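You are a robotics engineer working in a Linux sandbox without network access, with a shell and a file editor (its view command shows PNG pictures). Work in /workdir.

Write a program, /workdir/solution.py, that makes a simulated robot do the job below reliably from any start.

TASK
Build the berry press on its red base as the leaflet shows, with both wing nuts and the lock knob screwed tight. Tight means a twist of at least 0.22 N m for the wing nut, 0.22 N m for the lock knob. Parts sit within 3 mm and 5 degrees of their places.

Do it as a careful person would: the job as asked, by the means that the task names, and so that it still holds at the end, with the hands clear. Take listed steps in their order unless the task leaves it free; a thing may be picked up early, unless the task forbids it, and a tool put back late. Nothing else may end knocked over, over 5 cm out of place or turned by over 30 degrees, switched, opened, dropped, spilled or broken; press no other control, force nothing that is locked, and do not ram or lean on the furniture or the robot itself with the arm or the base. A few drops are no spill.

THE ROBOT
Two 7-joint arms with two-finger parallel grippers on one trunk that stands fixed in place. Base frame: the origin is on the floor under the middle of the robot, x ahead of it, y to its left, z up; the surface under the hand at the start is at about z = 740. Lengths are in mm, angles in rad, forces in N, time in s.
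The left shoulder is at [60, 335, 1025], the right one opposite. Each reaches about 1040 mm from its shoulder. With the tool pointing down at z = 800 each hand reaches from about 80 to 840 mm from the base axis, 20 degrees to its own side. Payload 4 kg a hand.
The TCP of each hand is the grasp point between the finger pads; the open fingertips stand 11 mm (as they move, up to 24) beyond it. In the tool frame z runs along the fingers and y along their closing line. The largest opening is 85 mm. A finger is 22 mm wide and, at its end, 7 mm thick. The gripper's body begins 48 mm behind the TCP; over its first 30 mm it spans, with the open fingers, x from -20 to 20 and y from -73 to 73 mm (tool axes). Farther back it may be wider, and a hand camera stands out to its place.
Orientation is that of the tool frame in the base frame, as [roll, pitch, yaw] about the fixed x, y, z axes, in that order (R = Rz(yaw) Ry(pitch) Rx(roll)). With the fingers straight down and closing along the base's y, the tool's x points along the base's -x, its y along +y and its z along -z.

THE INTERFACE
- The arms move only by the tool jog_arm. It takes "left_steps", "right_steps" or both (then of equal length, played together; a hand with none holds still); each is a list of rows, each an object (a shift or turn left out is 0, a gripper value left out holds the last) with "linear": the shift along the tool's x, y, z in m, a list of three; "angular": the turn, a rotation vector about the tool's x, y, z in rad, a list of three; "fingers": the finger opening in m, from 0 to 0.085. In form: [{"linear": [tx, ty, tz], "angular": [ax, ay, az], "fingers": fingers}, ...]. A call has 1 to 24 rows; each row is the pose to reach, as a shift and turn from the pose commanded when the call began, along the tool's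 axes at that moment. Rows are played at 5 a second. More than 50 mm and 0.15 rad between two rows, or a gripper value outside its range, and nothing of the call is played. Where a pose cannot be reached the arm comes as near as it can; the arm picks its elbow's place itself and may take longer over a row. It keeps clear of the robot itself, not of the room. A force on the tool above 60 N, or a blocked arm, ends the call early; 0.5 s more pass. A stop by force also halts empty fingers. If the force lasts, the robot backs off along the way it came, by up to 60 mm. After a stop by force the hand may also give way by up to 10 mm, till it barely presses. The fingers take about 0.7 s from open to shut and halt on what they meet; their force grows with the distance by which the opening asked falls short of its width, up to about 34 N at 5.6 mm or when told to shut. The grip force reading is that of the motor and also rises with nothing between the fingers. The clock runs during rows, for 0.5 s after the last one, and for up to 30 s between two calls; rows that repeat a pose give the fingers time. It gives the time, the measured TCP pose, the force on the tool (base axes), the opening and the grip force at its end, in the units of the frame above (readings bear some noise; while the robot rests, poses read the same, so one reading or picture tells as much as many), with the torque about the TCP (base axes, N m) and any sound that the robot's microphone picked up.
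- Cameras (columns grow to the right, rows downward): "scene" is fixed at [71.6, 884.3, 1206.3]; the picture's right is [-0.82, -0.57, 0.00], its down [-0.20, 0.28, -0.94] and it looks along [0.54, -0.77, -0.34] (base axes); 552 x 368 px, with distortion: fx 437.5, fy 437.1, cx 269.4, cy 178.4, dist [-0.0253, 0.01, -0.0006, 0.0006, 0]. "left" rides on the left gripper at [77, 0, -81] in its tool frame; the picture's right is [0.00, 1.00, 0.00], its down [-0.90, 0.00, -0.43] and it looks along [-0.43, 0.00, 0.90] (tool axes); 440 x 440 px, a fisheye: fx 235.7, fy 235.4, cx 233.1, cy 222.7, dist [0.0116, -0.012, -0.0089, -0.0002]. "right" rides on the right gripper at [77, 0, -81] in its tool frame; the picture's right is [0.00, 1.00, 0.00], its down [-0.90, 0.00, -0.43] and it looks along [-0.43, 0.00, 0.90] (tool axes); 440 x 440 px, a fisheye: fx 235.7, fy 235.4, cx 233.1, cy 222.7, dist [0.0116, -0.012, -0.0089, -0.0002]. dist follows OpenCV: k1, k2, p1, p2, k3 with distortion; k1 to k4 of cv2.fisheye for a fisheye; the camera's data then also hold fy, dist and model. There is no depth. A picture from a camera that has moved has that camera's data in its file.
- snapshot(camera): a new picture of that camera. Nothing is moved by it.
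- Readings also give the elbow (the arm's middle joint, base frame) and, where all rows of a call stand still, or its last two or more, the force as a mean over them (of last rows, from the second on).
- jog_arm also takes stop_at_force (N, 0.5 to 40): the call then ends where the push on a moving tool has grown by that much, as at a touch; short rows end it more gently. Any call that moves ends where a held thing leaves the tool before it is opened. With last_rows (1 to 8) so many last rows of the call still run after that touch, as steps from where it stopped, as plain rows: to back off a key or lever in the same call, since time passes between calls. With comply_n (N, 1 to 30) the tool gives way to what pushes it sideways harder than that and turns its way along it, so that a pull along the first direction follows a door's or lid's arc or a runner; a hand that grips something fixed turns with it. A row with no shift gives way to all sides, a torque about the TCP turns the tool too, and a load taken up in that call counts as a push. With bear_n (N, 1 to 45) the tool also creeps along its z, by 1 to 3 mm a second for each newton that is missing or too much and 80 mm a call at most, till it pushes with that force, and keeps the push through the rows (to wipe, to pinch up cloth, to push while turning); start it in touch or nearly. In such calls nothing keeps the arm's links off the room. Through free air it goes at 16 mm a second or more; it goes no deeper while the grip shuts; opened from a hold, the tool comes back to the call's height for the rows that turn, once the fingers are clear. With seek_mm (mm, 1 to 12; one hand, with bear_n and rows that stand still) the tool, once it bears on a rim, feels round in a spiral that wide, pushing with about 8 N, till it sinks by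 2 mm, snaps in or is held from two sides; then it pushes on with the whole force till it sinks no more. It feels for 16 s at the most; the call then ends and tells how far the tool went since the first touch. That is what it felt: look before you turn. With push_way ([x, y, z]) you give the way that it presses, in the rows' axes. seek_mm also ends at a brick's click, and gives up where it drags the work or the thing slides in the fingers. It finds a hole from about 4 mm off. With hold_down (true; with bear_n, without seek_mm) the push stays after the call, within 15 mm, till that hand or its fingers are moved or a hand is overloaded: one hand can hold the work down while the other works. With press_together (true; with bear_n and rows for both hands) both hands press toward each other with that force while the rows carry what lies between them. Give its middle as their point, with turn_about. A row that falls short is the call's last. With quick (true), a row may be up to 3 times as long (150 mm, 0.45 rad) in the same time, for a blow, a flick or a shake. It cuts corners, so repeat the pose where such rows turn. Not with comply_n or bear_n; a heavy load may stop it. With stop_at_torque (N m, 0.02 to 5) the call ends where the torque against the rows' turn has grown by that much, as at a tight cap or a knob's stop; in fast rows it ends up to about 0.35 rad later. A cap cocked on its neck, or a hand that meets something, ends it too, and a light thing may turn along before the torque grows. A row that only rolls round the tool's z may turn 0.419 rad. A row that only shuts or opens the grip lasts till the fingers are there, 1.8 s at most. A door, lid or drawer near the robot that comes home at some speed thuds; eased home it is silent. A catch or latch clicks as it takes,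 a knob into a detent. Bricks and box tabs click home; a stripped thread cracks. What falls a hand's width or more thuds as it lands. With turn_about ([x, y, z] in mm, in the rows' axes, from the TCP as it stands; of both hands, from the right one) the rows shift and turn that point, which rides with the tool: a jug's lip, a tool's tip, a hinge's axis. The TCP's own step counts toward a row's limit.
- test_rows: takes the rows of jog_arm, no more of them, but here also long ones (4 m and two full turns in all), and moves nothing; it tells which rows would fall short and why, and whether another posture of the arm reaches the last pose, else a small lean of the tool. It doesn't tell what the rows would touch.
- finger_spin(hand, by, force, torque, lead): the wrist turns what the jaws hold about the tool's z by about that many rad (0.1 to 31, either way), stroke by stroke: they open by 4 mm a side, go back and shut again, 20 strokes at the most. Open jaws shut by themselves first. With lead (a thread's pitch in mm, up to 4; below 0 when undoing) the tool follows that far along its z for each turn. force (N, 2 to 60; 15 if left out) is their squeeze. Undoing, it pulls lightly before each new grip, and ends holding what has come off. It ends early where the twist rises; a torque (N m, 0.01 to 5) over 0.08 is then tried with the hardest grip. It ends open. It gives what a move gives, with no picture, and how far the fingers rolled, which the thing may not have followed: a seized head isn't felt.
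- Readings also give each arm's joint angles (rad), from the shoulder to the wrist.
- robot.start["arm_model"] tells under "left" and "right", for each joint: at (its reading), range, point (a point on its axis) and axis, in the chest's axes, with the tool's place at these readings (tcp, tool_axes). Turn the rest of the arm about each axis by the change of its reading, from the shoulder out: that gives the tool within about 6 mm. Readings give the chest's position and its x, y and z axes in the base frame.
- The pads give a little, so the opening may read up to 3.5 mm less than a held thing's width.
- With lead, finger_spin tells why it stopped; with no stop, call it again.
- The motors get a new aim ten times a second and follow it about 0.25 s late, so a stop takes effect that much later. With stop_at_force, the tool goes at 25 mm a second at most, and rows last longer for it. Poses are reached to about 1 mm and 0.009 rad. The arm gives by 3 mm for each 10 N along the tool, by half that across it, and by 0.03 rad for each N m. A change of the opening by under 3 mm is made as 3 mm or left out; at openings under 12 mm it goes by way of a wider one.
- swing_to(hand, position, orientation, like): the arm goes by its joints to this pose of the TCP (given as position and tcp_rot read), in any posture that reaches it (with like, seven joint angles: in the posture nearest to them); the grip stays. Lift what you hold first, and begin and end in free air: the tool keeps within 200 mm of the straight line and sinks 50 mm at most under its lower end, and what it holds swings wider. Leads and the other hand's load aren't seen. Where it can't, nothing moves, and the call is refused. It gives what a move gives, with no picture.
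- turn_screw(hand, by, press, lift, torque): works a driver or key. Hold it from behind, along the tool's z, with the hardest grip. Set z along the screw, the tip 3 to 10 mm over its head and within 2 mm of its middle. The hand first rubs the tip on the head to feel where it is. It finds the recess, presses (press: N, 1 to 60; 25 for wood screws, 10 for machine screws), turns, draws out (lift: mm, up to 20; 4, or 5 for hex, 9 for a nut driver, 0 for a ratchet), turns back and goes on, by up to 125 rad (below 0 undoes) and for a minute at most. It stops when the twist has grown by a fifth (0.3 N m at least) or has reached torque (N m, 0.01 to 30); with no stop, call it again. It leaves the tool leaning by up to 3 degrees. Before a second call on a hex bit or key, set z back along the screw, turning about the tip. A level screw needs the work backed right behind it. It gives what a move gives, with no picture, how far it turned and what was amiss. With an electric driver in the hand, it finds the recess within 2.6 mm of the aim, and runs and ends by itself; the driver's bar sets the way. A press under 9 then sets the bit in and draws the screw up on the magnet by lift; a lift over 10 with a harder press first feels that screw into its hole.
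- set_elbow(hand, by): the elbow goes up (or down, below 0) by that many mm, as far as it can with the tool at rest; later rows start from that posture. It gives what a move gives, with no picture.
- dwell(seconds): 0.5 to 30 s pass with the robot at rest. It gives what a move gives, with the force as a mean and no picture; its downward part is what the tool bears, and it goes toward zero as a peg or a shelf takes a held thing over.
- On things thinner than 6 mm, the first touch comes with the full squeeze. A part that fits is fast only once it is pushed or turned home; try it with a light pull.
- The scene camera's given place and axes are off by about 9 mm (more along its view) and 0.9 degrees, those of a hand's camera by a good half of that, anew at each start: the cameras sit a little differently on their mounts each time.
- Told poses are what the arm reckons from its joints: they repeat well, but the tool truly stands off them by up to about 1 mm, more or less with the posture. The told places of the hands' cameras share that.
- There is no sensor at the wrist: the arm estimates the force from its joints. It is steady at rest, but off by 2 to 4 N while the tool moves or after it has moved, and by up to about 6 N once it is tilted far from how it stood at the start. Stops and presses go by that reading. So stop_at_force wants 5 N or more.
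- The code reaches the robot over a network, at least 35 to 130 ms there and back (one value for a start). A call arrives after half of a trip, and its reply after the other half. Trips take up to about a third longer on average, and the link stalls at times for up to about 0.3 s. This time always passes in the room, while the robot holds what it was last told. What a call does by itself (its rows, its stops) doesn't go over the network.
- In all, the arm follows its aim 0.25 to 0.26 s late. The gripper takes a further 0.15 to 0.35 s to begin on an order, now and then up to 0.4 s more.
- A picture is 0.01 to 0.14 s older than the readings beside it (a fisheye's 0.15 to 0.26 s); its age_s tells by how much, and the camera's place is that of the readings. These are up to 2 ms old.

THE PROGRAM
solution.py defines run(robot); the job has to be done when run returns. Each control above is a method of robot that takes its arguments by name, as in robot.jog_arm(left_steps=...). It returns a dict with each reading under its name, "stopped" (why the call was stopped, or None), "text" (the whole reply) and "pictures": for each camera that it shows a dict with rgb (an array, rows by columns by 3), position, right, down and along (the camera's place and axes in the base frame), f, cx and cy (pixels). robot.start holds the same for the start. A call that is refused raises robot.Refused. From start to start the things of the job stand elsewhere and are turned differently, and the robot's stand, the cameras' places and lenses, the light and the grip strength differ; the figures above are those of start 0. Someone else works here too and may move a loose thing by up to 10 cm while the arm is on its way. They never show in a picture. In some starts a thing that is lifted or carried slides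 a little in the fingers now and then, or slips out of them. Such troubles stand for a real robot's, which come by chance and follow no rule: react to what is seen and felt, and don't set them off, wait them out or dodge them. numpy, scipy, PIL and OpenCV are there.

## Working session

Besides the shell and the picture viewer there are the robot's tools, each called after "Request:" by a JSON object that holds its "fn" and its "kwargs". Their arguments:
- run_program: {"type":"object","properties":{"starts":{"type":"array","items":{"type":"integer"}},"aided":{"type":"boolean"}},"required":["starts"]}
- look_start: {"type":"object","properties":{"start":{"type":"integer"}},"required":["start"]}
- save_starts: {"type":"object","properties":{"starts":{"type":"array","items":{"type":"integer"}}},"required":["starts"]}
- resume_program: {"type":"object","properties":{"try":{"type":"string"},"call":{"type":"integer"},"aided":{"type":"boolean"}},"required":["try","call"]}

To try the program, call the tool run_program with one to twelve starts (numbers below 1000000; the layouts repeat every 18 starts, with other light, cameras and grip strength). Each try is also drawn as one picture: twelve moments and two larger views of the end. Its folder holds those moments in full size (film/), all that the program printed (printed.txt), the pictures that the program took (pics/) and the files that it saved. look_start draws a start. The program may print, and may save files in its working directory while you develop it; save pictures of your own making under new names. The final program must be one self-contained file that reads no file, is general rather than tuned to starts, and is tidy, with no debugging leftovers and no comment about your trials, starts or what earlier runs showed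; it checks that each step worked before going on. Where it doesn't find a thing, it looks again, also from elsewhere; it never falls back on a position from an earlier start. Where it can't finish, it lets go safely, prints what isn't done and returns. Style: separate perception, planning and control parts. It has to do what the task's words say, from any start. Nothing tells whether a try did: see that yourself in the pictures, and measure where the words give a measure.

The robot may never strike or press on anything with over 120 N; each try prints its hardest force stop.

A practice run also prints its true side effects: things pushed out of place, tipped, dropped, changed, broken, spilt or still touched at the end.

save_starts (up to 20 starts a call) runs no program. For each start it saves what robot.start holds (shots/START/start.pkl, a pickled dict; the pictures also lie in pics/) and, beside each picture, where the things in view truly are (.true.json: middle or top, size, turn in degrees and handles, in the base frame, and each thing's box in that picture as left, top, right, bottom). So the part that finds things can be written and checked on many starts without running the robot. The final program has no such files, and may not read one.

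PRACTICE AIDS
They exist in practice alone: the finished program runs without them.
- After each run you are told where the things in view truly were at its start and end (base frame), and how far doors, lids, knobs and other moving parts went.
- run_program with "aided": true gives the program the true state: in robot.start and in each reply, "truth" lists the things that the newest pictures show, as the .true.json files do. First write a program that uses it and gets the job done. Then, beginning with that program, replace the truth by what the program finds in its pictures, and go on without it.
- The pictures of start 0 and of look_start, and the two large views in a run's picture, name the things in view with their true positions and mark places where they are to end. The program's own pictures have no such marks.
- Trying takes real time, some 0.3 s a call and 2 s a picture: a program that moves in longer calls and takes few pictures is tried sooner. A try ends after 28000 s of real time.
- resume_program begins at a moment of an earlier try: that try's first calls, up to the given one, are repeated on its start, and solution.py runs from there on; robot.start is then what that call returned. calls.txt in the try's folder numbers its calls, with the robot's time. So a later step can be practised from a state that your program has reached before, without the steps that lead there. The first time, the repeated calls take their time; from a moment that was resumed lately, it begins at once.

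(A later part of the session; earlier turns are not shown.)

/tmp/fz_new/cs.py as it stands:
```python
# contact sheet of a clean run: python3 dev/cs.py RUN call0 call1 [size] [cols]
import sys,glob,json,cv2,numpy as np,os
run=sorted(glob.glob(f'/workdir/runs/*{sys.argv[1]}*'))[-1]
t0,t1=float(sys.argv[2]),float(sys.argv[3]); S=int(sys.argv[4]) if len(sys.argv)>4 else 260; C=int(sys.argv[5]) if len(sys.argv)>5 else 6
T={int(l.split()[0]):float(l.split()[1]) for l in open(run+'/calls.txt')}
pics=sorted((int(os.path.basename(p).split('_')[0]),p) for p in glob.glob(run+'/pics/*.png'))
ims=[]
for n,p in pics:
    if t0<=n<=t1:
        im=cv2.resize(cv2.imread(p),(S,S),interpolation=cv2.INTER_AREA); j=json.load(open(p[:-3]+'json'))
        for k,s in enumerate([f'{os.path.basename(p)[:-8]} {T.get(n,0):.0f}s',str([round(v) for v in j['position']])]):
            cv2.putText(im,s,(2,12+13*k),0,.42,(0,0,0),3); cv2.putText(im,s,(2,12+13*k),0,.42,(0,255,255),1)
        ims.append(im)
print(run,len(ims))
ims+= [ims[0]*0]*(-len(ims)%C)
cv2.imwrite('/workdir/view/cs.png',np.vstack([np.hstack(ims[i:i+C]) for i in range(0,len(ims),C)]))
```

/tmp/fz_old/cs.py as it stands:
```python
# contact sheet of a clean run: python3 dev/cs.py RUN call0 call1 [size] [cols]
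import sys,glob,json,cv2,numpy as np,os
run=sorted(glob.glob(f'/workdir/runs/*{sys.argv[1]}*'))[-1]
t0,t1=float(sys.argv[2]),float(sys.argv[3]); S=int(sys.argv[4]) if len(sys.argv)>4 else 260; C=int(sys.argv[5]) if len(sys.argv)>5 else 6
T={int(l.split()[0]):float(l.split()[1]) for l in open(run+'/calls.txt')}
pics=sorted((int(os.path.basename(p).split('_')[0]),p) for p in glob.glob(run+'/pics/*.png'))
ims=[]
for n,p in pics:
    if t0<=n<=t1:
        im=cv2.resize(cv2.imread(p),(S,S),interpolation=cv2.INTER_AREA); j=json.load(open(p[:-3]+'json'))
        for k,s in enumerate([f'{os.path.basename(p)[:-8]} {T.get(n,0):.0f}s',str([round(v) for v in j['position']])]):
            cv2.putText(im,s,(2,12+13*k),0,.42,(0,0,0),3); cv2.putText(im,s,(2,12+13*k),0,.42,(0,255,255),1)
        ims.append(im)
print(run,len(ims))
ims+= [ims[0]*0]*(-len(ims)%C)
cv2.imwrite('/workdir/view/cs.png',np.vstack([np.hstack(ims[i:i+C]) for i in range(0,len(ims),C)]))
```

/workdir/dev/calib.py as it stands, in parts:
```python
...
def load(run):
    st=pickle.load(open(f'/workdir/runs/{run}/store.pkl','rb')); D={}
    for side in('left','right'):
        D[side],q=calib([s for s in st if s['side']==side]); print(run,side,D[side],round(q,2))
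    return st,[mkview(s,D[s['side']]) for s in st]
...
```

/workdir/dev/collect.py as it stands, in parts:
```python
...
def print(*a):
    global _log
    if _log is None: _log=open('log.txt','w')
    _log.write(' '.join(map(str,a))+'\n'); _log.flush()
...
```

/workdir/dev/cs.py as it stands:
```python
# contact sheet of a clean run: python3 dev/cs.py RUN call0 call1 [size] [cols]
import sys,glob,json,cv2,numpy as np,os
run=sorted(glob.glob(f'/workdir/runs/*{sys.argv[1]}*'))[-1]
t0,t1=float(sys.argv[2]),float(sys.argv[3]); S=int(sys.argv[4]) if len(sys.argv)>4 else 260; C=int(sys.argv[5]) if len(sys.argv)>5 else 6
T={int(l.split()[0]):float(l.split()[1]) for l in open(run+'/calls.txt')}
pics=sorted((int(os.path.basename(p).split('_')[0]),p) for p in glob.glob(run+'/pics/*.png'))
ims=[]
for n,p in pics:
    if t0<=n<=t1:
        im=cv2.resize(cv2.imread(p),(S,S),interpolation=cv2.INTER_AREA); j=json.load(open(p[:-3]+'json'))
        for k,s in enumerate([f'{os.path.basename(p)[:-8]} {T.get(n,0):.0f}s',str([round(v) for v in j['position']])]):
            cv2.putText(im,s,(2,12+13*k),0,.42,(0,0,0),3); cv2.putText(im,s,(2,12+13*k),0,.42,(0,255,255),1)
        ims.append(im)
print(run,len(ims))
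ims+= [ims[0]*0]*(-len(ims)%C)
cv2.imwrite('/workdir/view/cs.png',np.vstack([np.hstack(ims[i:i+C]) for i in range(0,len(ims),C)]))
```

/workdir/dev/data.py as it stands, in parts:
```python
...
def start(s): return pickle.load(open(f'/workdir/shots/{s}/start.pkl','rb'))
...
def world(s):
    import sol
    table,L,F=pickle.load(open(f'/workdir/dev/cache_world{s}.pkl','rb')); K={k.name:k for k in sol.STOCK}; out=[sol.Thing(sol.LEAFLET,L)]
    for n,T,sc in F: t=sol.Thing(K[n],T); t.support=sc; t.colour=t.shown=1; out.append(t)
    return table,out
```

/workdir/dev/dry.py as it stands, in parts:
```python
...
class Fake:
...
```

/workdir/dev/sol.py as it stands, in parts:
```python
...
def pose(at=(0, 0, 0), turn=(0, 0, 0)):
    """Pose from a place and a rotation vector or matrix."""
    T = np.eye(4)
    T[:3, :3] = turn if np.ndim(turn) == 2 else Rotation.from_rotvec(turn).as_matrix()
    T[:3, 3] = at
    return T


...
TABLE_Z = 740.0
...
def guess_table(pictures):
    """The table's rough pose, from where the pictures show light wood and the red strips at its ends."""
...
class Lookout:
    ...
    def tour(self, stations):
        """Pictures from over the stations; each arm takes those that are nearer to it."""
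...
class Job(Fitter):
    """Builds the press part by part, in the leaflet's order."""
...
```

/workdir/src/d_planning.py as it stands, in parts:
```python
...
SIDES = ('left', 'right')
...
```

```bash
cd /workdir/dev; cat data.py | head -40; cat > g1.py <<'EOF'
from dry import *
for n in (4081,):
    st=pickle.load(open(f'/workdir/shots/{n}/start.pkl','rb'))
    t=guess_table(st['pictures'].values()); print(t.pose[:3,3], np.degrees(np.arctan2(t.pose[1,0],t.pose[0,0])))
    for k in SIDES: print(st[k+'_position'], st[k+'_joint angles'])
    R=Fake(st); J=Job(R); J.log=J.room.log=[]; CUR[0]=J
    J.room.floor=TABLE_Z+235; shots=J.lookout.tour([(*x,365) for x in J.lookout.STATIONS]); print(len(shots),J.log)
print(world(9)[0])
EOF
python3 g1.py; grep -n "def overhead" -A22 ../src/d_planning.py; grep -n "class Room" -A75 ../src/d_planning.py
```

```text
import sys,pickle,glob,json,time; sys.path.insert(0,'/workdir/dev')
import numpy as np
np.set_printoptions(suppress=True,precision=2,linewidth=200)
SURVEYS={int(d.split('start')[1]):d for d in glob.glob('/workdir/runs/00[45]_start*')}
NAMES={'base':'base','stave':'stave','hoop':'hoop','sleeve':'sleeve','plunger':'plunger','crossbar':'crossbar','nut':'wing nut','handle':'handle','knob':'lock knob','rack':'rack','rest':'rest'}
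def truth(s):
    T={}
    for f in glob.glob(f'/workdir/shots/{s}/pics/*.true.json'):
        d=json.load(open(f))
        for t in (d if isinstance(d,list) else d.get('things',d)): T[(t['name'],tuple(t['centre']))]=t
    return [dict(t,kind=NAMES[t['name'].split()[-1]]) for t in T.values()]
def store(s): return pickle.load(open(SURVEYS[s]+'/store.pkl','rb'))
def start(s): return pickle.load(open(f'/workdir/shots/{s}/start.pkl','rb'))
def survey(s):
    import sol,os
    st=store(s); f=f'/workdir/dev/cache_mount{s}.pkl'
    if os.path.exists(f): M=pickle.load(open(f,'rb'))
    else:
        M={k:sol.calibrate_mount([x['pic'] for x in st if x['side']==k]) for k in('left','right')}; pickle.dump(M,open(f,'wb'))
    x,y,yaw=pickle.load(open(SURVEYS[s]+'/table.pkl','rb')); table=sol.pose([x,y,740],sol.Z*yaw); V=[]
    for x in st:
        T=sol.pose(x['p'],x['R']); v=sol.View(x['pic'],sol.camera_pose(x['pic'],T,M[x['side']]),[(85,T)]); v.balance(table); v.name=x['name']; v.side=x['side']; V.append(v)
    return table,V
def overlay(view,things,centre=None,span=200,size=440,others=()):
    import sol,cv2
    if centre is None: M=np.eye(3)[:2]*size/440
    else:
        c=view.project(np.array(centre,float)); k=size/(span*235/np.linalg.norm(view.eye-centre)); M=np.array([[k,0,size/2-k*c[0]],[0,k,size/2-k*c[1]]])
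    im=cv2.warpAffine(np.clip(view.rgb*view.gain,0,255).astype(np.uint8)[...,::-1],M,(size,size),flags=cv2.INTER_CUBIC)
    for i,t in enumerate(things):
        P,_,_=t.lines_in(view,others)
        if len(P):
            for p in view.project(sol.carry(t.pose,P))@M[:,:2].T+M[:,2]: cv2.circle(im,tuple(int(a*16) for a in p),14,[(0,255,0),(255,0,0),(255,0,255),(255,255,0)][i%4],-1,cv2.LINE_AA,4)
    return im
def world(s):
    import sol
    table,L,F=pickle.load(open(f'/workdir/dev/cache_world{s}.pkl','rb')); K={k.name:k for k in sol.STOCK}; out=[sol.Thing(sol.LEAFLET,L)]
    for n,T,sc in F: t=sol.Thing(K[n],T); t.support=sc; t.colour=t.shown=1; out.append(t)
    return table,out
[884. 420. 740.] -45.00000000000001
[478.6, 257.8, 1045.7] [-0.593, 0.588, -1.299, 1.494, 0.565, 1.485, 2.435]
[439.3, -135.9, 1056.5] [0.002, 0.356, -0.672, 1.471, 0.222, 1.389, 2.459]
0 ['OPEN', '!no_free_route']
[[  1.    -0.    -0.   744.13]
 [  0.     1.    -0.    19.17]
 [  0.     0.     1.   740.  ]
 [  0.     0.     0.     1.  ]]
789:    def overhead(self, arms, eye):
790-        """A way to look down from the eye, or a little outward if that is out of reach."""
791-        out = unit((eye - min((arm.chain.shoulder for arm in arms), key=lambda shoulder: norm(shoulder - eye))) * [1, 1, 0])
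792-        slants = np.array([-0.1, 0.05, 0.2, 0.35, 0.5])
793-        return self.vantage(arms, [eye] * len(slants), out * slants[:, None] - Z, 4 * abs(slants))
794-
795-    def viewpoint(self, arms, target, distance, used, skip=(), width=85):
796-        """A way to look at a target from a side that differs from the eyes used so far."""
797-        sides = np.vstack([circle(np.sin(slant), np.cos(slant), 8, slant) for slant in (0.25, 0.6, 0.95)])
798-        eyes = target + distance * sides
799-        spots = target + circle(12, 3, 6)
800-        hidden = [np.mean([thing.hides(spots, eye) for thing in self.without(*skip)], axis=1).max() for eye in eyes]
801-        known = sum(6 * ramp(norm(sides - unit(eye - target)), 0.8, 0.3) for eye in used)
802-        return self.vantage(arms, eyes, -sides, 8 * np.array(hidden) + known, width)
338:class Room:
339-    """What is known of the room: the table, the things on it, the walls round it, and the arms."""
340-
341-    def __init__(self, table, arms):
342-        self.table, self.arms, self.things = table, arms, []
343-        self.floor, self.failures, self.shoved_from = TABLE_Z, [], []
344-        self.homes = {arm: self.parking(arm.chain) for arm in arms}
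345-
346-    def parking(self, chain):
347-        """A pose and posture in which an arm waits, as far out to its side as the walls allow."""
348-        for ahead, out in ((130, 210), (190, 150), (230, 70), (240, 0)):
349-            home = aimed(chain.shoulder + [ahead, out * np.sign(chain.shoulder[1]), 70], -Z, X)
350-            if self.hand_gap(home[None], 85, cap=60)[0] > 50:
351-                break
352-        return home, chain.postures(home[None])[0][0, 0]
353-
354-    def without(self, *things):
355-        return [thing for thing in self.things if thing not in things]
356-
357-    def gap(self, points, radii, skip=(), cap=8.0):
358-        """Free room round each of several sets of balls (the last two axes of `points` are one set).
359-        The table's height is known so well that the room over it counts double."""
360-        flat = points.reshape(-1, 3)
361-        radii = np.broadcast_to(radii, points.shape[:-1]).ravel()
362-        x, y, _ = carry(inverse(self.table.pose), flat).T
363-        beside = np.maximum(abs(x) - TABLE_HALF[0], abs(y) - TABLE_HALF[1])
364-        walls = np.minimum(TABLE_HALF[0] - x, np.minimum(TABLE_HALF[1] + y, TABLE_HALF[1] + 200 - y))
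365-        gaps = np.minimum(np.minimum(np.maximum(2 * (flat[:, 2] - self.floor) - radii, beside), walls) - radii, cap)
366-        for thing in self.without(*skip):
367-            gaps = np.minimum(gaps, thing.gap(flat, radii, cap))
368-        return gaps.reshape(points.shape[:-1]).min(-1)
369-
370-    def hand_gap(self, tools, widths, skip=(), cap=8.0):
371-        gaps, widths = np.zeros(len(tools)), np.broadcast_to(widths, len(tools))
372-        for width in np.unique(widths):
373-            balls, rows = gripper_balls(width), np.nonzero(widths == width)[0]
374-            for part in np.array_split(rows, len(rows) // 400 + 1):
375-                gaps[part] = self.gap(carry(tools[part], balls[:, :3]), balls[:, 3], skip, cap)
376-        return gaps
377-
378-    def arm_gap(self, arm, postures, tools, parked=False):
379-        """Free room round an arm's links, and between the arm with its hand and the rest of the robot,
380-        the other arm being where it is, or else parked."""
381-        other = self.arms[1 - self.arms.index(arm)]
382-        tool, posture = self.homes[other] if parked else (other.pose, other.posture)
383-        hand = np.array([[0, 0, -z] for z in (20, 90, 160, 230)] + [[60, 0, -115]])
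384-        mine = arm.chain.arm_balls(postures)
385-        theirs = np.vstack([other.chain.arm_balls(posture[None])[0], carry(tool, hand),
386-                            np.linspace(arm.chain.shoulder, other.chain.shoulder, 8)[1:] - Z * 150])
387-        apart = norm(np.concatenate([mine, carry(tools, hand)], 1)[:, :, None] - theirs).min((1, 2))
388-        return np.minimum(self.gap(mine, ARM_RADIUS, cap=60), apart - 2 * ARM_RADIUS - 15)
389-
390-    def reachable(self, arm, tools, detours=()):
391-        """The easiest posture at each tool pose from which the arm can also go to its detours, and its strain."""
392-        postures, strains, choice = np.zeros((len(tools), 7)), np.full(len(tools), np.inf), np.zeros(len(tools), int)
393-        rows = np.nonzero(np.max([arm.chain.stretch(T) for T in (tools, *detours)], axis=0) < LONGEST_REACH)[0]
394-        if len(rows):
395-            q, strain = arm.chain.postures(tools[rows])
396-            for T in detours:
397-                there, more = arm.chain.postures(T[rows])
398-                strain = np.where(abs(there - q).max(-1) < 1.2, np.maximum(strain, more), np.inf)
399-            fine = np.nonzero(np.isfinite(strain))
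400-            wall = carry(inverse(self.table.pose), arm.chain.elbows(q[fine]))[:, 1] + TABLE_HALF[1]
401-            strain[fine] += np.where(wall > ARM_RADIUS + 25, ramp(wall, 170, 80), np.inf)
402-            best = strain.argmin(1)
403-            postures[rows], strains[rows] = q[np.arange(len(q)), best], strain.min(1)
404-            choice[rows] = best
405-        for T in (tools, *detours[:1]):
406-            rows = np.nonzero(np.isfinite(strains))[0]
407-            if len(rows):
408-                there = arm.chain.postures(T[rows])[0][np.arange(len(rows)), choice[rows]]
409-                gap = self.arm_gap(arm, there, T[rows], parked=True)
410-                strains[rows] += np.where(gap > 20, ramp(gap, 60, 20), np.inf)
411-        for failure in self.failures:
412-            strains += 3 * ramp(norm(tools[:, :3, 3] - failure[:3, 3]), 40, 15) * ramp(norm(norm((tools - failure)[:, :3, :3])), 0.7, 0.2)
413-        return postures, strains
```

```bash
cd /workdir; python3 - <<'EOF'
import cv2,numpy as np
ims=[cv2.imread(f'shots/4081/pics/000_{k}.png') for k in ('scene','left','right')]
ims[0]=cv2.copyMakeBorder(ims[0],0,440-ims[0].shape[0],0,0,0)
cv2.imwrite('view/a.png',np.hstack(ims))
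EOF
```

```text
(no output)
```

View /workdir/view/a.png

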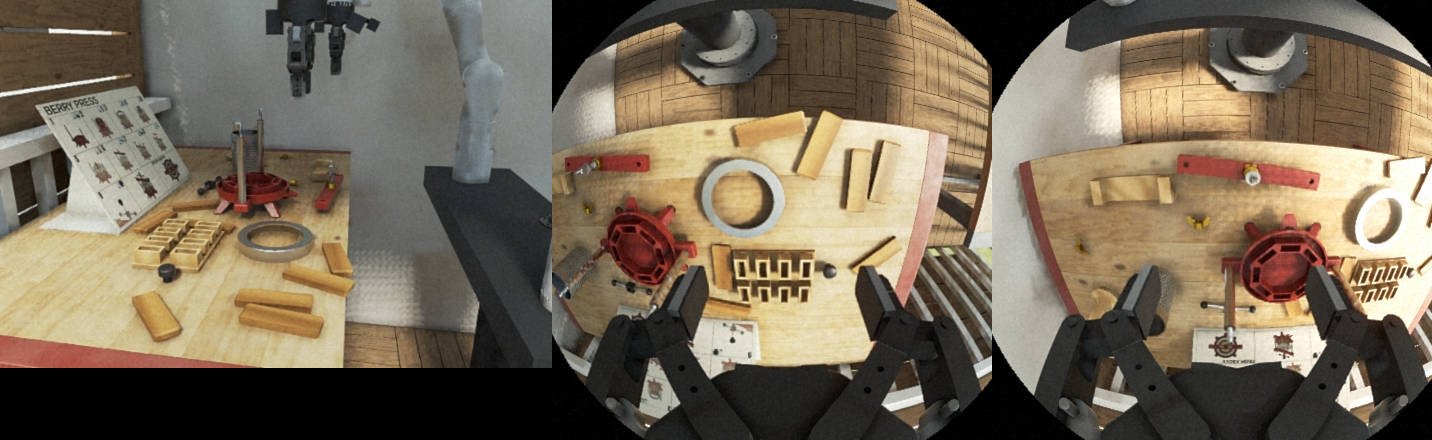

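```bash
cd /workdir; for s in 4076 4083 4084; do ls runs/030_start$s/pics/*.png | wc -l; done; head -5 runs/030_start4084/calls.txt
```

```text
241
200
186
1 3.9 s jog_arm
2 6.9 s jog_arm
3 10.3 s jog_arm
4 11.4 s dwell
5 11.6 s snapshot
```

View /workdir/runs/030_start4084/film.png

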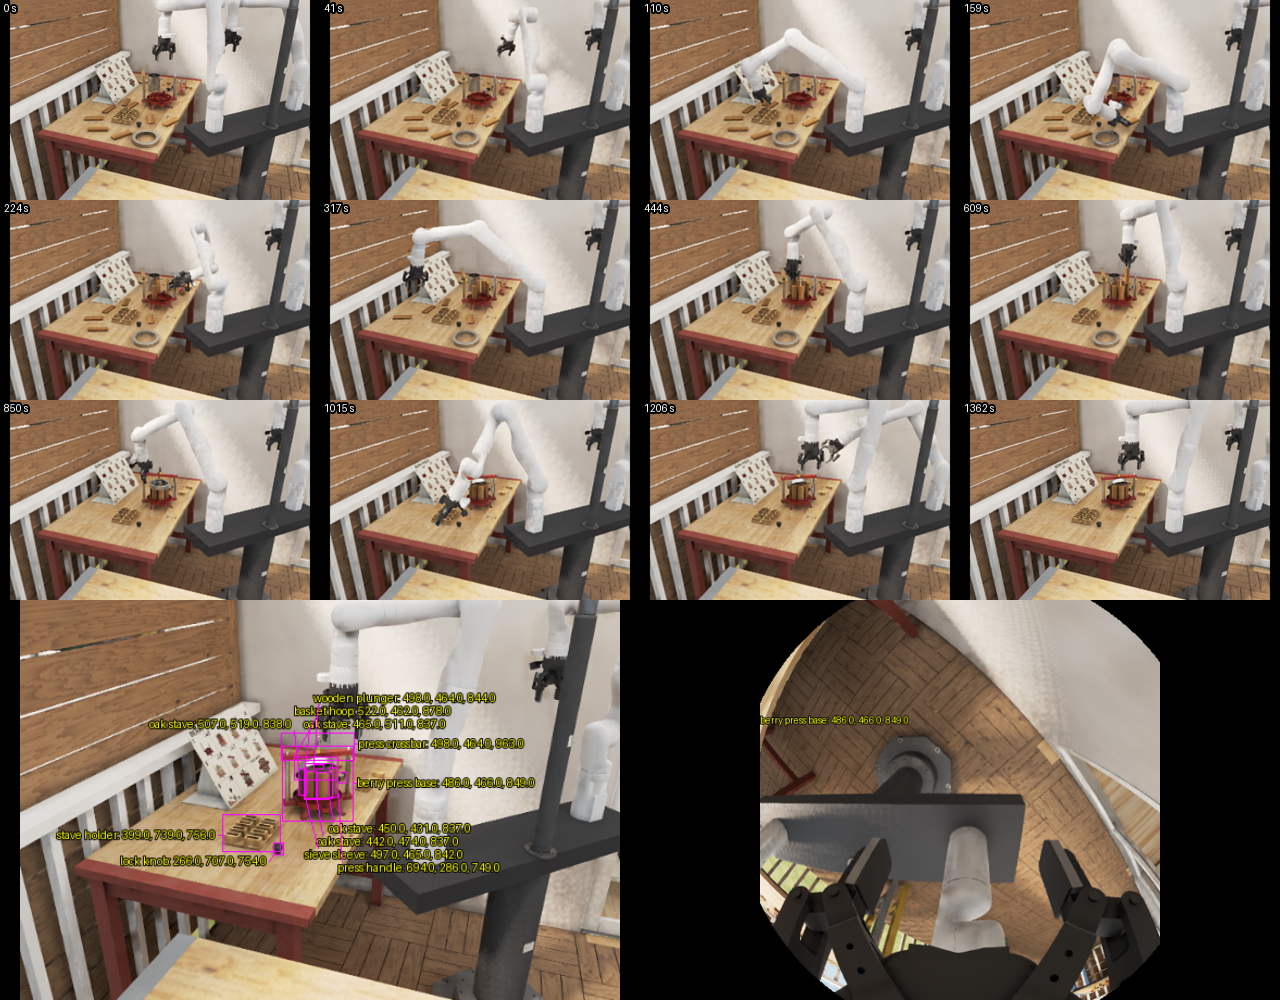

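```bash
cd /workdir; awk '$2>690 && $2<1010' runs/030_start4084/calls.txt | awk '{printf "%s:%s:%s ", $1,$2,substr($4,1,3)}'; echo; python3 dev/cs.py 030_start4084 395 560 250 6
```

```text
422:692.6:jog 423:695.9:jog 424:697.0:dwe 425:697.1:sna 426:698.9:jog 427:700.5:jog 428:701.5:jog 429:702.6:dwe 430:702.8:sna 431:706.4:jog 432:707.5:dwe 433:707.6:sna 434:708.5:jog 435:710.7:jog 436:711.8:jog 437:713.2:jog 438:714.2:jog 439:715.6:jog 440:716.8:jog 441:717.9:dwe 442:718.1:sna 443:722.0:jog 444:723.1:dwe 445:723.3:sna 446:724.4:jog 447:726.4:jog 448:730.0:jog 449:733.6:jog 450:734.8:dwe 451:734.9:sna 452:736.5:jog 453:738.1:jog 454:739.2:jog 455:740.3:dwe 456:740.4:sna 457:745.9:jog 458:747.0:dwe 459:747.1:sna 460:748.2:jog 461:750.6:jog 462:751.8:jog 463:753.4:jog 464:754.4:jog 465:755.9:jog 466:757.1:jog 467:758.2:dwe 468:758.3:sna 469:762.9:jog 470:764.0:dwe 471:764.2:sna 472:765.1:jog 473:767.3:jog 474:771.1:jog 475:774.1:jog 476:775.2:dwe 477:775.4:sna 478:777.4:jog 479:778.5:dwe 480:778.7:sna 481:782.0:jog 482:783.6:jog 483:788.0:jog 484:805.2:jog 485:806.3:dwe 486:806.4:sna 487:809.3:jog 488:810.4:dwe 489:810.5:sna 490:812.0:jog 491:813.5:jog 492:814.7:jog 493:815.9:dwe 494:816.0:sna 495:818.0:jog 496:819.1:dwe 497:819.2:sna 498:821.9:jog 499:823.0:dwe 500:823.1:sna 501:826.4:jog 502:827.5:dwe 503:827.7:sna 504:828.6:jog 505:830.8:jog 506:832.0:jog 507:833.9:jog 508:834.9:jog 509:836.3:jog 510:838.0:dwe 511:840.3:jog 512:841.7:jog 513:842.7:jog 514:845.2:jog 515:846.3:dwe 516:846.4:sna 517:849.8:jog 518:853.1:jog 519:859.4:jog 520:861.6:jog 521:862.7:dwe 522:862.9:sna 523:865.1:jog 524:866.2:dwe 525:866.3:sna 526:869.0:jog 527:870.1:dwe 528:870.2:sna 529:873.1:jog 530:874.2:dwe 531:874.4:sna 532:877.2:jog 533:878.3:dwe 534:878.4:sna 535:881.0:jog 536:882.2:dwe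 537:882.3:sna 538:885.0:jog 539:886.1:dwe 540:886.2:sna 541:888.6:jog 542:889.7:dwe 543:889.9:sna 544:892.9:jog 545:894.0:dwe 546:894.1:sna 547:913.5:jog 548:917.0:jog 549:921.6:jog 550:926.0:jog 551:927.1:dwe 552:927.3:sna 553:934.1:jog 554:935.3:dwe 555:935.4:sna 556:938.8:jog 557:940.0:dwe 558:940.1:sna 559:943.4:jog 560:946.6:jog 561:947.8:dwe 562:947.9:sna 563:955.7:jog 564:956.8:dwe 565:956.9:sna 566:959.3:jog 567:960.4:dwe 568:960.5:sna 569:963.3:jog 570:964.4:dwe 571:964.6:sna 572:966.5:jog 573:967.6:dwe 574:967.7:sna 575:969.9:jog 576:971.0:dwe 577:971.2:sna 578:973.8:jog 579:974.9:dwe 580:975.0:sna 581:977.9:jog 582:979.0:dwe 583:979.1:sna 584:981.7:jog 585:982.9:dwe 586:983.0:sna 587:985.4:jog 588:986.5:dwe 589:986.6:sna 590:1006.5:jog 
/workdir/runs/030_start4084 31
```

View /workdir/view/cs.png

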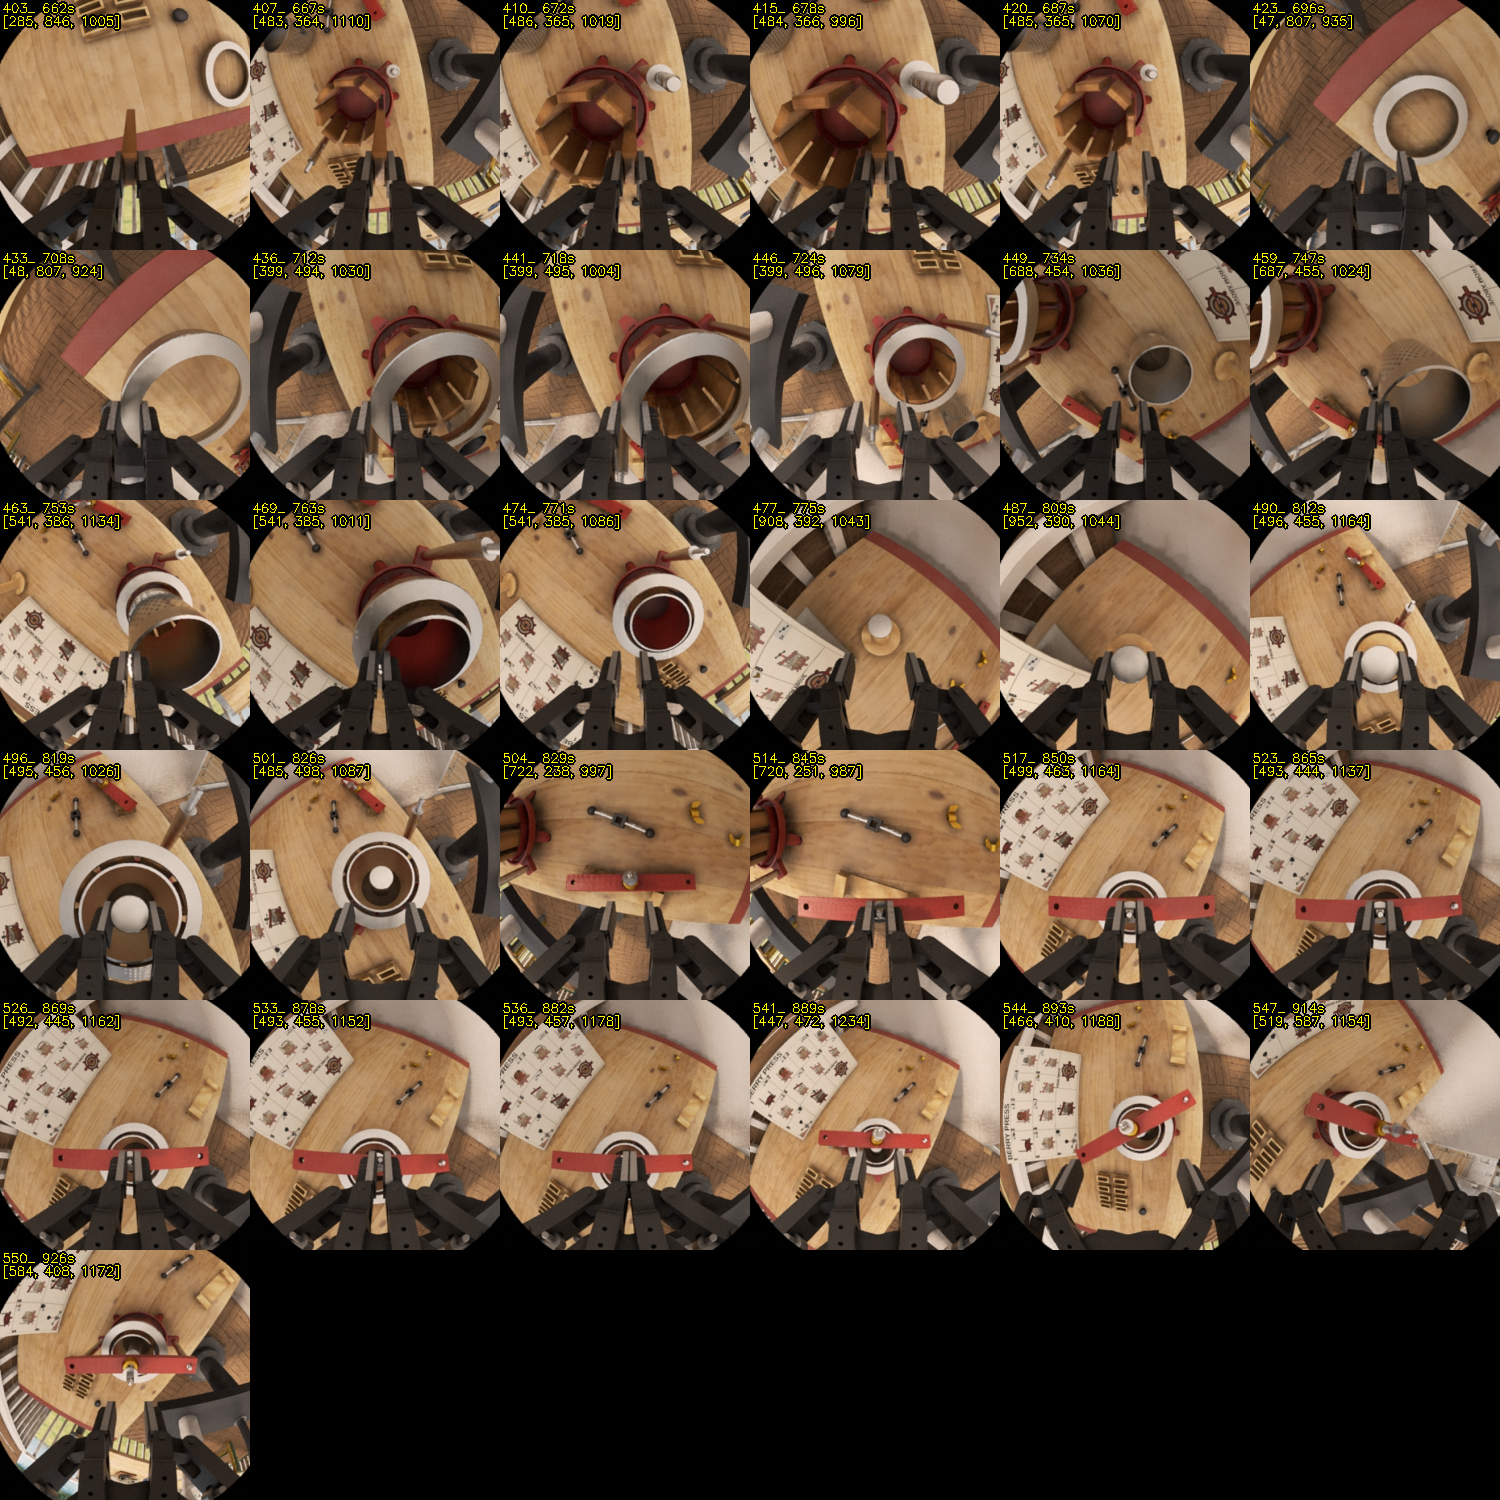

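```bash
cd /workdir; python3 dev/cs.py 030_start4084 550 660 250 6; cat dev/lk.py; sed -n 180,266p src/c_perception.py; sed -n 584,661p src/c_perception.py
```

```text
/workdir/runs/030_start4084 30
from data import *
import sol
from sol import *
KINDS={k.name:k for k in [*STOCK,LEAFLET,TABLE]}
def looks(run):
    d=glob.glob(f'/workdir/runs/{run}')[0]; out=[]
    with open(d+'/looks.pkl','rb') as f:
        while True:
            try: L=pickle.load(f)
            except EOFError: break
            v=View.__new__(View); v.__dict__.update(L['view']); v.rgb=cv2.imdecode(v.rgb,1); v.margin=0.; L['view']=v
            L['things']=[Thing(KINDS[t[0]],t[1]) for t in L['things']]; out.append(L)
    return out
def true_of(L,kind,near):
    c=[t for t in L['truth'] if NAMES.get(t['name'].split()[-1])==kind.name]
    return min(c,key=lambda t:norm(t['centre']-near)) if c else None
def sheet(ims,cols,name):
    while len(ims)%cols: ims.append(0*ims[0])
    cv2.imwrite('/workdir/view/'+name+'.png',np.vstack([np.hstack(ims[i:i+cols]) for i in range(0,len(ims),cols)]))
def label(im,s): cv2.putText(im,str(s),(4,16),0,.5,(0,255,255),1,cv2.LINE_AA); return im
def state(run,call=10**9):
    d=glob.glob(f'/workdir/runs/{run}')[0]
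    n=max(k for k in (int(f.split('_')[-1][:-4]) for f in glob.glob(d+'/state_*.pkl')) if k<=call)
    st=pickle.load(open(f'{d}/state_{n}.pkl','rb')); st['T']=[]
    for nme,T,su,co,sh in st['things']:
        t=Thing(KINDS[nme],T); t.support,t.colour,t.shown=su,co,sh; st['T'].append(t)
    st['tab']=Thing(TABLE,st['table']); return st
def pics(run,a,b,st,width=85):
    """views of the pictures between two calls"""
    d=glob.glob(f'/workdir/runs/{run}')[0]; out=[]
    rows=[l.split() for l in open(d+'/calls.log') if ' snapshot ' in l]
    files=sorted((int(f.split('/')[-1].split('_')[0]),f) for f in glob.glob(d+'/pics/*.json') if 'true' not in f)
    for r,(n,f) in zip(rows,[x for x in files if x[0]]):
        n=int(r[0])
        if a<=n<=b:
            p=json.load(open(f)); p['rgb']=cv2.imread(f[:-4]+'png')[...,::-1].copy(); side='left' in f.split('/')[-1]
            tool=told_pose(p)@inverse(CAMERA); v=View(p,tool@st['arms'][1-side][0],[(width,tool)]); v.gain=st['arms'][1-side][1]; v.balance(st['table']); v.n=n; out.append(v)
    return out
class Thing:
    """A thing of some kind at a pose, with the evidence for it."""

    def __init__(self, kind, T):
        self.kind, self.pose = kind, T
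        self.support = self.colour = self.shown = 0.0
        self.views = []

    @property
    def middle(self):
        return carry(self.pose, self.kind.middle)

    @property
    def score(self):
        return self.support * (0.3 + 0.7 * self.colour) * min(1, 0.6 + self.shown)

    def hides(self, points, eye):
        hidden = np.zeros(len(points), bool)
        ray = points - eye
        share = np.clip(ray @ (self.middle - eye) / (ray ** 2).sum(1), 0, 1)
        near = norm(eye + share[:, None] * ray - self.middle) < self.kind.radius
        if near.any():
            back = inverse(self.pose)
            hidden[near] = self.kind.shape.hides(carry(back, points[near]), carry(back, eye))
        return hidden

    def gap(self, points, radii=0.0, cap=1.0):
        """Free room between balls and the thing, at most `cap`."""
        gaps = np.full(len(points), float(cap))
        radii = np.broadcast_to(radii, len(points))
        away = points - self.middle
        near = np.nonzero(np.einsum('ij,ij->i', away, away) < (self.kind.radius + radii + cap) ** 2)[0]
        if len(near):
            gaps[near] = self.kind.shape.gap(carry(inverse(self.pose), points[near]), radii[near], cap)
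        return gaps

    def lines_in(self, view, others):
        """The thing's lines that the view shows, in the thing's frame."""
        eye = carry(inverse(self.pose), view.eye)
        points, tangents = self.kind.shape.outline(eye)
        keep = (norm(np.cross(tangents, unit(points - eye))) > 0.25) & ~self.kind.shape.hides(points, eye)
        whole = keep.sum()
        keep[keep] = view.sees(carry(self.pose, points[keep]), others)
        return points[keep], tangents[keep], keep.sum() / max(whole, 1)

    def fit(self, views, spread, others=(), widths=(2.5, 1.5, 1, 0.7), axes=np.eye(3)):
        """Lay the model on the edges in the views. `spread`: how far the pose may be off,
        in mm along and rad about the axes."""
        first, middle = self.pose, self.middle
        both = np.kron(np.eye(2), axes)
        prior = both @ np.diag(1 / np.square(spread)) @ both.T
        for turn, width in enumerate(widths):
            if turn in (0, len(widths) - 2):
                shown = [(view, *self.lines_in(view, others)[:2]) for view in views]
            rows = []
            for view, points, tangents in shown:
                if len(points) > 2:
                    points = carry(self.pose, points)
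                    normal, *edges = view.edges_near(points, tangents @ self.pose[:3, :3].T, np.ceil(3 * width))
                    slopes = view.slopes(points, normal)
                    rows.append((np.hstack([slopes, np.cross(points - self.middle, slopes)]), *edges))
            if not rows:
                break
            pull = np.r_[middle - self.middle, turn_between(self.pose, first)]
            step, certainty = settle_on_edges(*(np.vstack(part) for part in zip(*rows)), width, prior, pull)
            self.pose = shifted(turned(self.pose, step[3:], self.middle), step[:3])
            self.doubt = np.sqrt(np.diag(np.linalg.inv(certainty)))
        return self.judge(views, others)

    def judge(self, views, others=()):
        """Measure how much of the model lies on edges, and how well the colour suits."""
        support, colour, self.shown, tinted = [], [], 0.0, self.kind.tinted(self.pose)
        for view in views:
            points, tangents, share = self.lines_in(view, others)
            if len(points) < 3:
                continue
            self.shown += share / len(views)
            _, offsets, weights = view.edges_near(carry(self.pose, points), tangents @ self.pose[:3, :3].T, 2)
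            support.append((weights * np.exp(-0.5 * (offsets / 0.8) ** 2)).max(1))
            spots = tinted[view.sees(tinted, others)]
            if len(spots):
                colour.append(tint_of(self.kind.tint, view.colours(view.project(spots))))
        self.support = np.concatenate(support).mean() if support else 0.0
        self.colour = np.concatenate(colour).mean() if colour else float(len(tinted) == 0)
        return self


def refit(thing, views, others):
    """A fresh fit of a thing in closer views; it keeps its tilt and height if it lies level, unless it has clearly rolled."""
    fresh = Thing(thing.kind, thing.pose).fit(views, FLAT, others, CLOSE_WIDTHS)
    rolled = [Thing(NUT, T).fit(views, FLAT, others, CLOSE_WIDTHS) for T, off in level_poses(thing) if thing.kind is NUT and 3 < off < 20]
    fresh = max([fit for fit in rolled if fit.support > fresh.support + 0.03] or [fresh], key=lambda fit: fit.support)
    fresh.views = views + thing.views[:3]
    if laid_level(thing)[1] > 0.5:
        both = Thing(thing.kind, thing.pose).fit(fresh.views, LOOSE, others, CLOSE_WIDTHS).judge(views, others)
        if both.score > fresh.score - 0.03:
            both.views, fresh = fresh.views, both
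    return fresh


def fit_standing(parts, views, others):
    """Fit joined parts of the press, which may have been nudged along the table, as one thing at the first one's pose.
    By the time that there is more than one, their place is well known."""
    T, leeway = parts[0].pose, 2 if len(parts) == 1 else 0.6
    kind = Kind('press', sum((part.kind.shape.moved(inverse(T) @ part.pose) for part in parts), Shape()), None, Z)
    best = Thing(kind, T).fit(views, [leeway, leeway, 0.6, 0.002, 0.002, leeway / 200], others, CLOSE_WIDTHS[1:])
    if best.support < 0.5 and best.shown > 0.12:
        fits = [Thing(kind, shifted(T, by)).fit(views, LEVEL, others, CLOSE_WIDTHS) for by in (*circle(6, 0, 4), *circle(14, 0, 8))]
        best = max([fit for fit in fits if fit.support > max(best.support + 0.12, 0.5)] or [best], key=lambda fit: fit.support)
    return best


def most_likely(kind, T, views, others, steady, loose, guesses, axes=np.eye(3), pinch=None):
    """Fit a thing that ought to be at T, give or take `steady`. Another pose has to fit clearly better,
    the more so the less there is to see and the farther it takes the thing from where it is pinched."""
    views = [view.wary(6) for view in views]
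    best = Thing(kind, T).fit(views, steady, others, CLOSE_WIDTHS[2:], axes)
    needed = max(best.support + 0.08 + 0.12 * ramp(best.shown, 0.6, 0.3), 0.42)
    in_view = max(0.9 * best.shown * (best.support > 0.33), 0.3)
    for guess in [T, *guesses]:
        if best.support < 0.72:
            other = Thing(kind, guess).fit(views, loose, others, CLOSE_WIDTHS, axes)
            slid = 0 if pinch is None else norm(carry(other.pose @ inverse(T), pinch) - pinch)
            merit = other.support * min(other.shown / in_view, 1) - 0.012 * max(slid - 5, 0)
            if merit > needed and other.shown > 0.3:
                best, needed = other, merit + 0.02
    best.views = views
    return best


def fit_in_hand(kind, T, tool, pinch, view, others, doubt):
    """Fit a held thing that was last known at T; it may have slid, or swung about the pinched spot, far if nothing nearer fits.
    The knob's tilt does not show from above, and its weight has no lever."""
    steady = doubt * np.array([1, 0.6, 1, 0.008, 0.008, 0.008])
    loose = np.array([3, 0.6, 3, 0.03, 0.1, 0.03]) * np.repeat([1, {KNOB: 0.05, NUT: 3}.get(kind, 1)], 3)
    for swings in ([0],) if kind is KNOB else ([0, 0.15, -0.15, 0.35, -0.35, 0.6, -0.6], [0, *np.linspace(-1.7, 1.7, 28)]):
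        guesses = [shifted(turned(T, swing * tool[:3, 1], pinch), -Z * slide) for swing in swings for slide in (0, 6)]
        thing = most_likely(kind, T, [view], others, steady, loose, guesses[1:], tool[:3, :3], pinch)
        if thing.support > (0.65 if kind is CROSSBAR else 0.47) or thing.shown < 0.15:
            break
    return thing


def fit_on_seat(kind, T, views, others):
    """Fit a part that ought to sit at T, but may have stuck higher up, aslant or beside its seat."""
    middle, spin = carry(T, kind.middle), 0.25 if kind is NUT else 0.02
    guesses = [shifted(T, Z * up) for up in (4, 8, 13, 19)]
    guesses += [shifted(turned(T, 0.12 * axis, middle), Z * 0.1 * kind.radius) for axis in (T[:3, 0], -T[:3, 0], T[:3, 1], -T[:3, 1])]
    guesses += [shifted(T, T[:3, 0] * out + Z * up) for out in (-16, -9, 9, 16) for up in (6, 15) if kind is STAVE]
    guesses += [T @ pose(turn=Z * k * np.pi / 8) for k in range(1, 8) if kind is NUT]
    return most_likely(kind, T, views, others, [1, 1, 0.8, 0.008, 0.008, spin], [3, 3, 4, 0.08, 0.08, spin + 0.1], guesses)


def fit_on_thread(kind, T, sink, views, others):
    """Fit a nut or knob that was put on at T, however far it has been screwed down since."""
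    guesses = [shifted(T, -Z * sink * share) @ pose(turn=Z * k * np.pi / 8) for k in range(1 if kind.round else 8) for share in (0, 0.5, 1)]
    fits = [Thing(kind, guess).fit(views, [1, 1, 2, 0.008, 0.008, 0.2], others, CLOSE_WIDTHS[1:]) for guess in guesses]
    return max(fits, key=lambda fit: fit.score)


def misfit(kind, T, wanted):
    """How far a part at T is from its seat, as a share of what counts as seated. The seat holds it
    sideways once it is down, so its height tells most."""
    turn = turn_between(wanted, T) * [1, 1, not (kind.round or kind is NUT)]
    return max(norm((carry(T, kind.middle) - carry(wanted, kind.middle)) / [5.5, 5.5, 2.8]), norm(turn) / 0.07)
```

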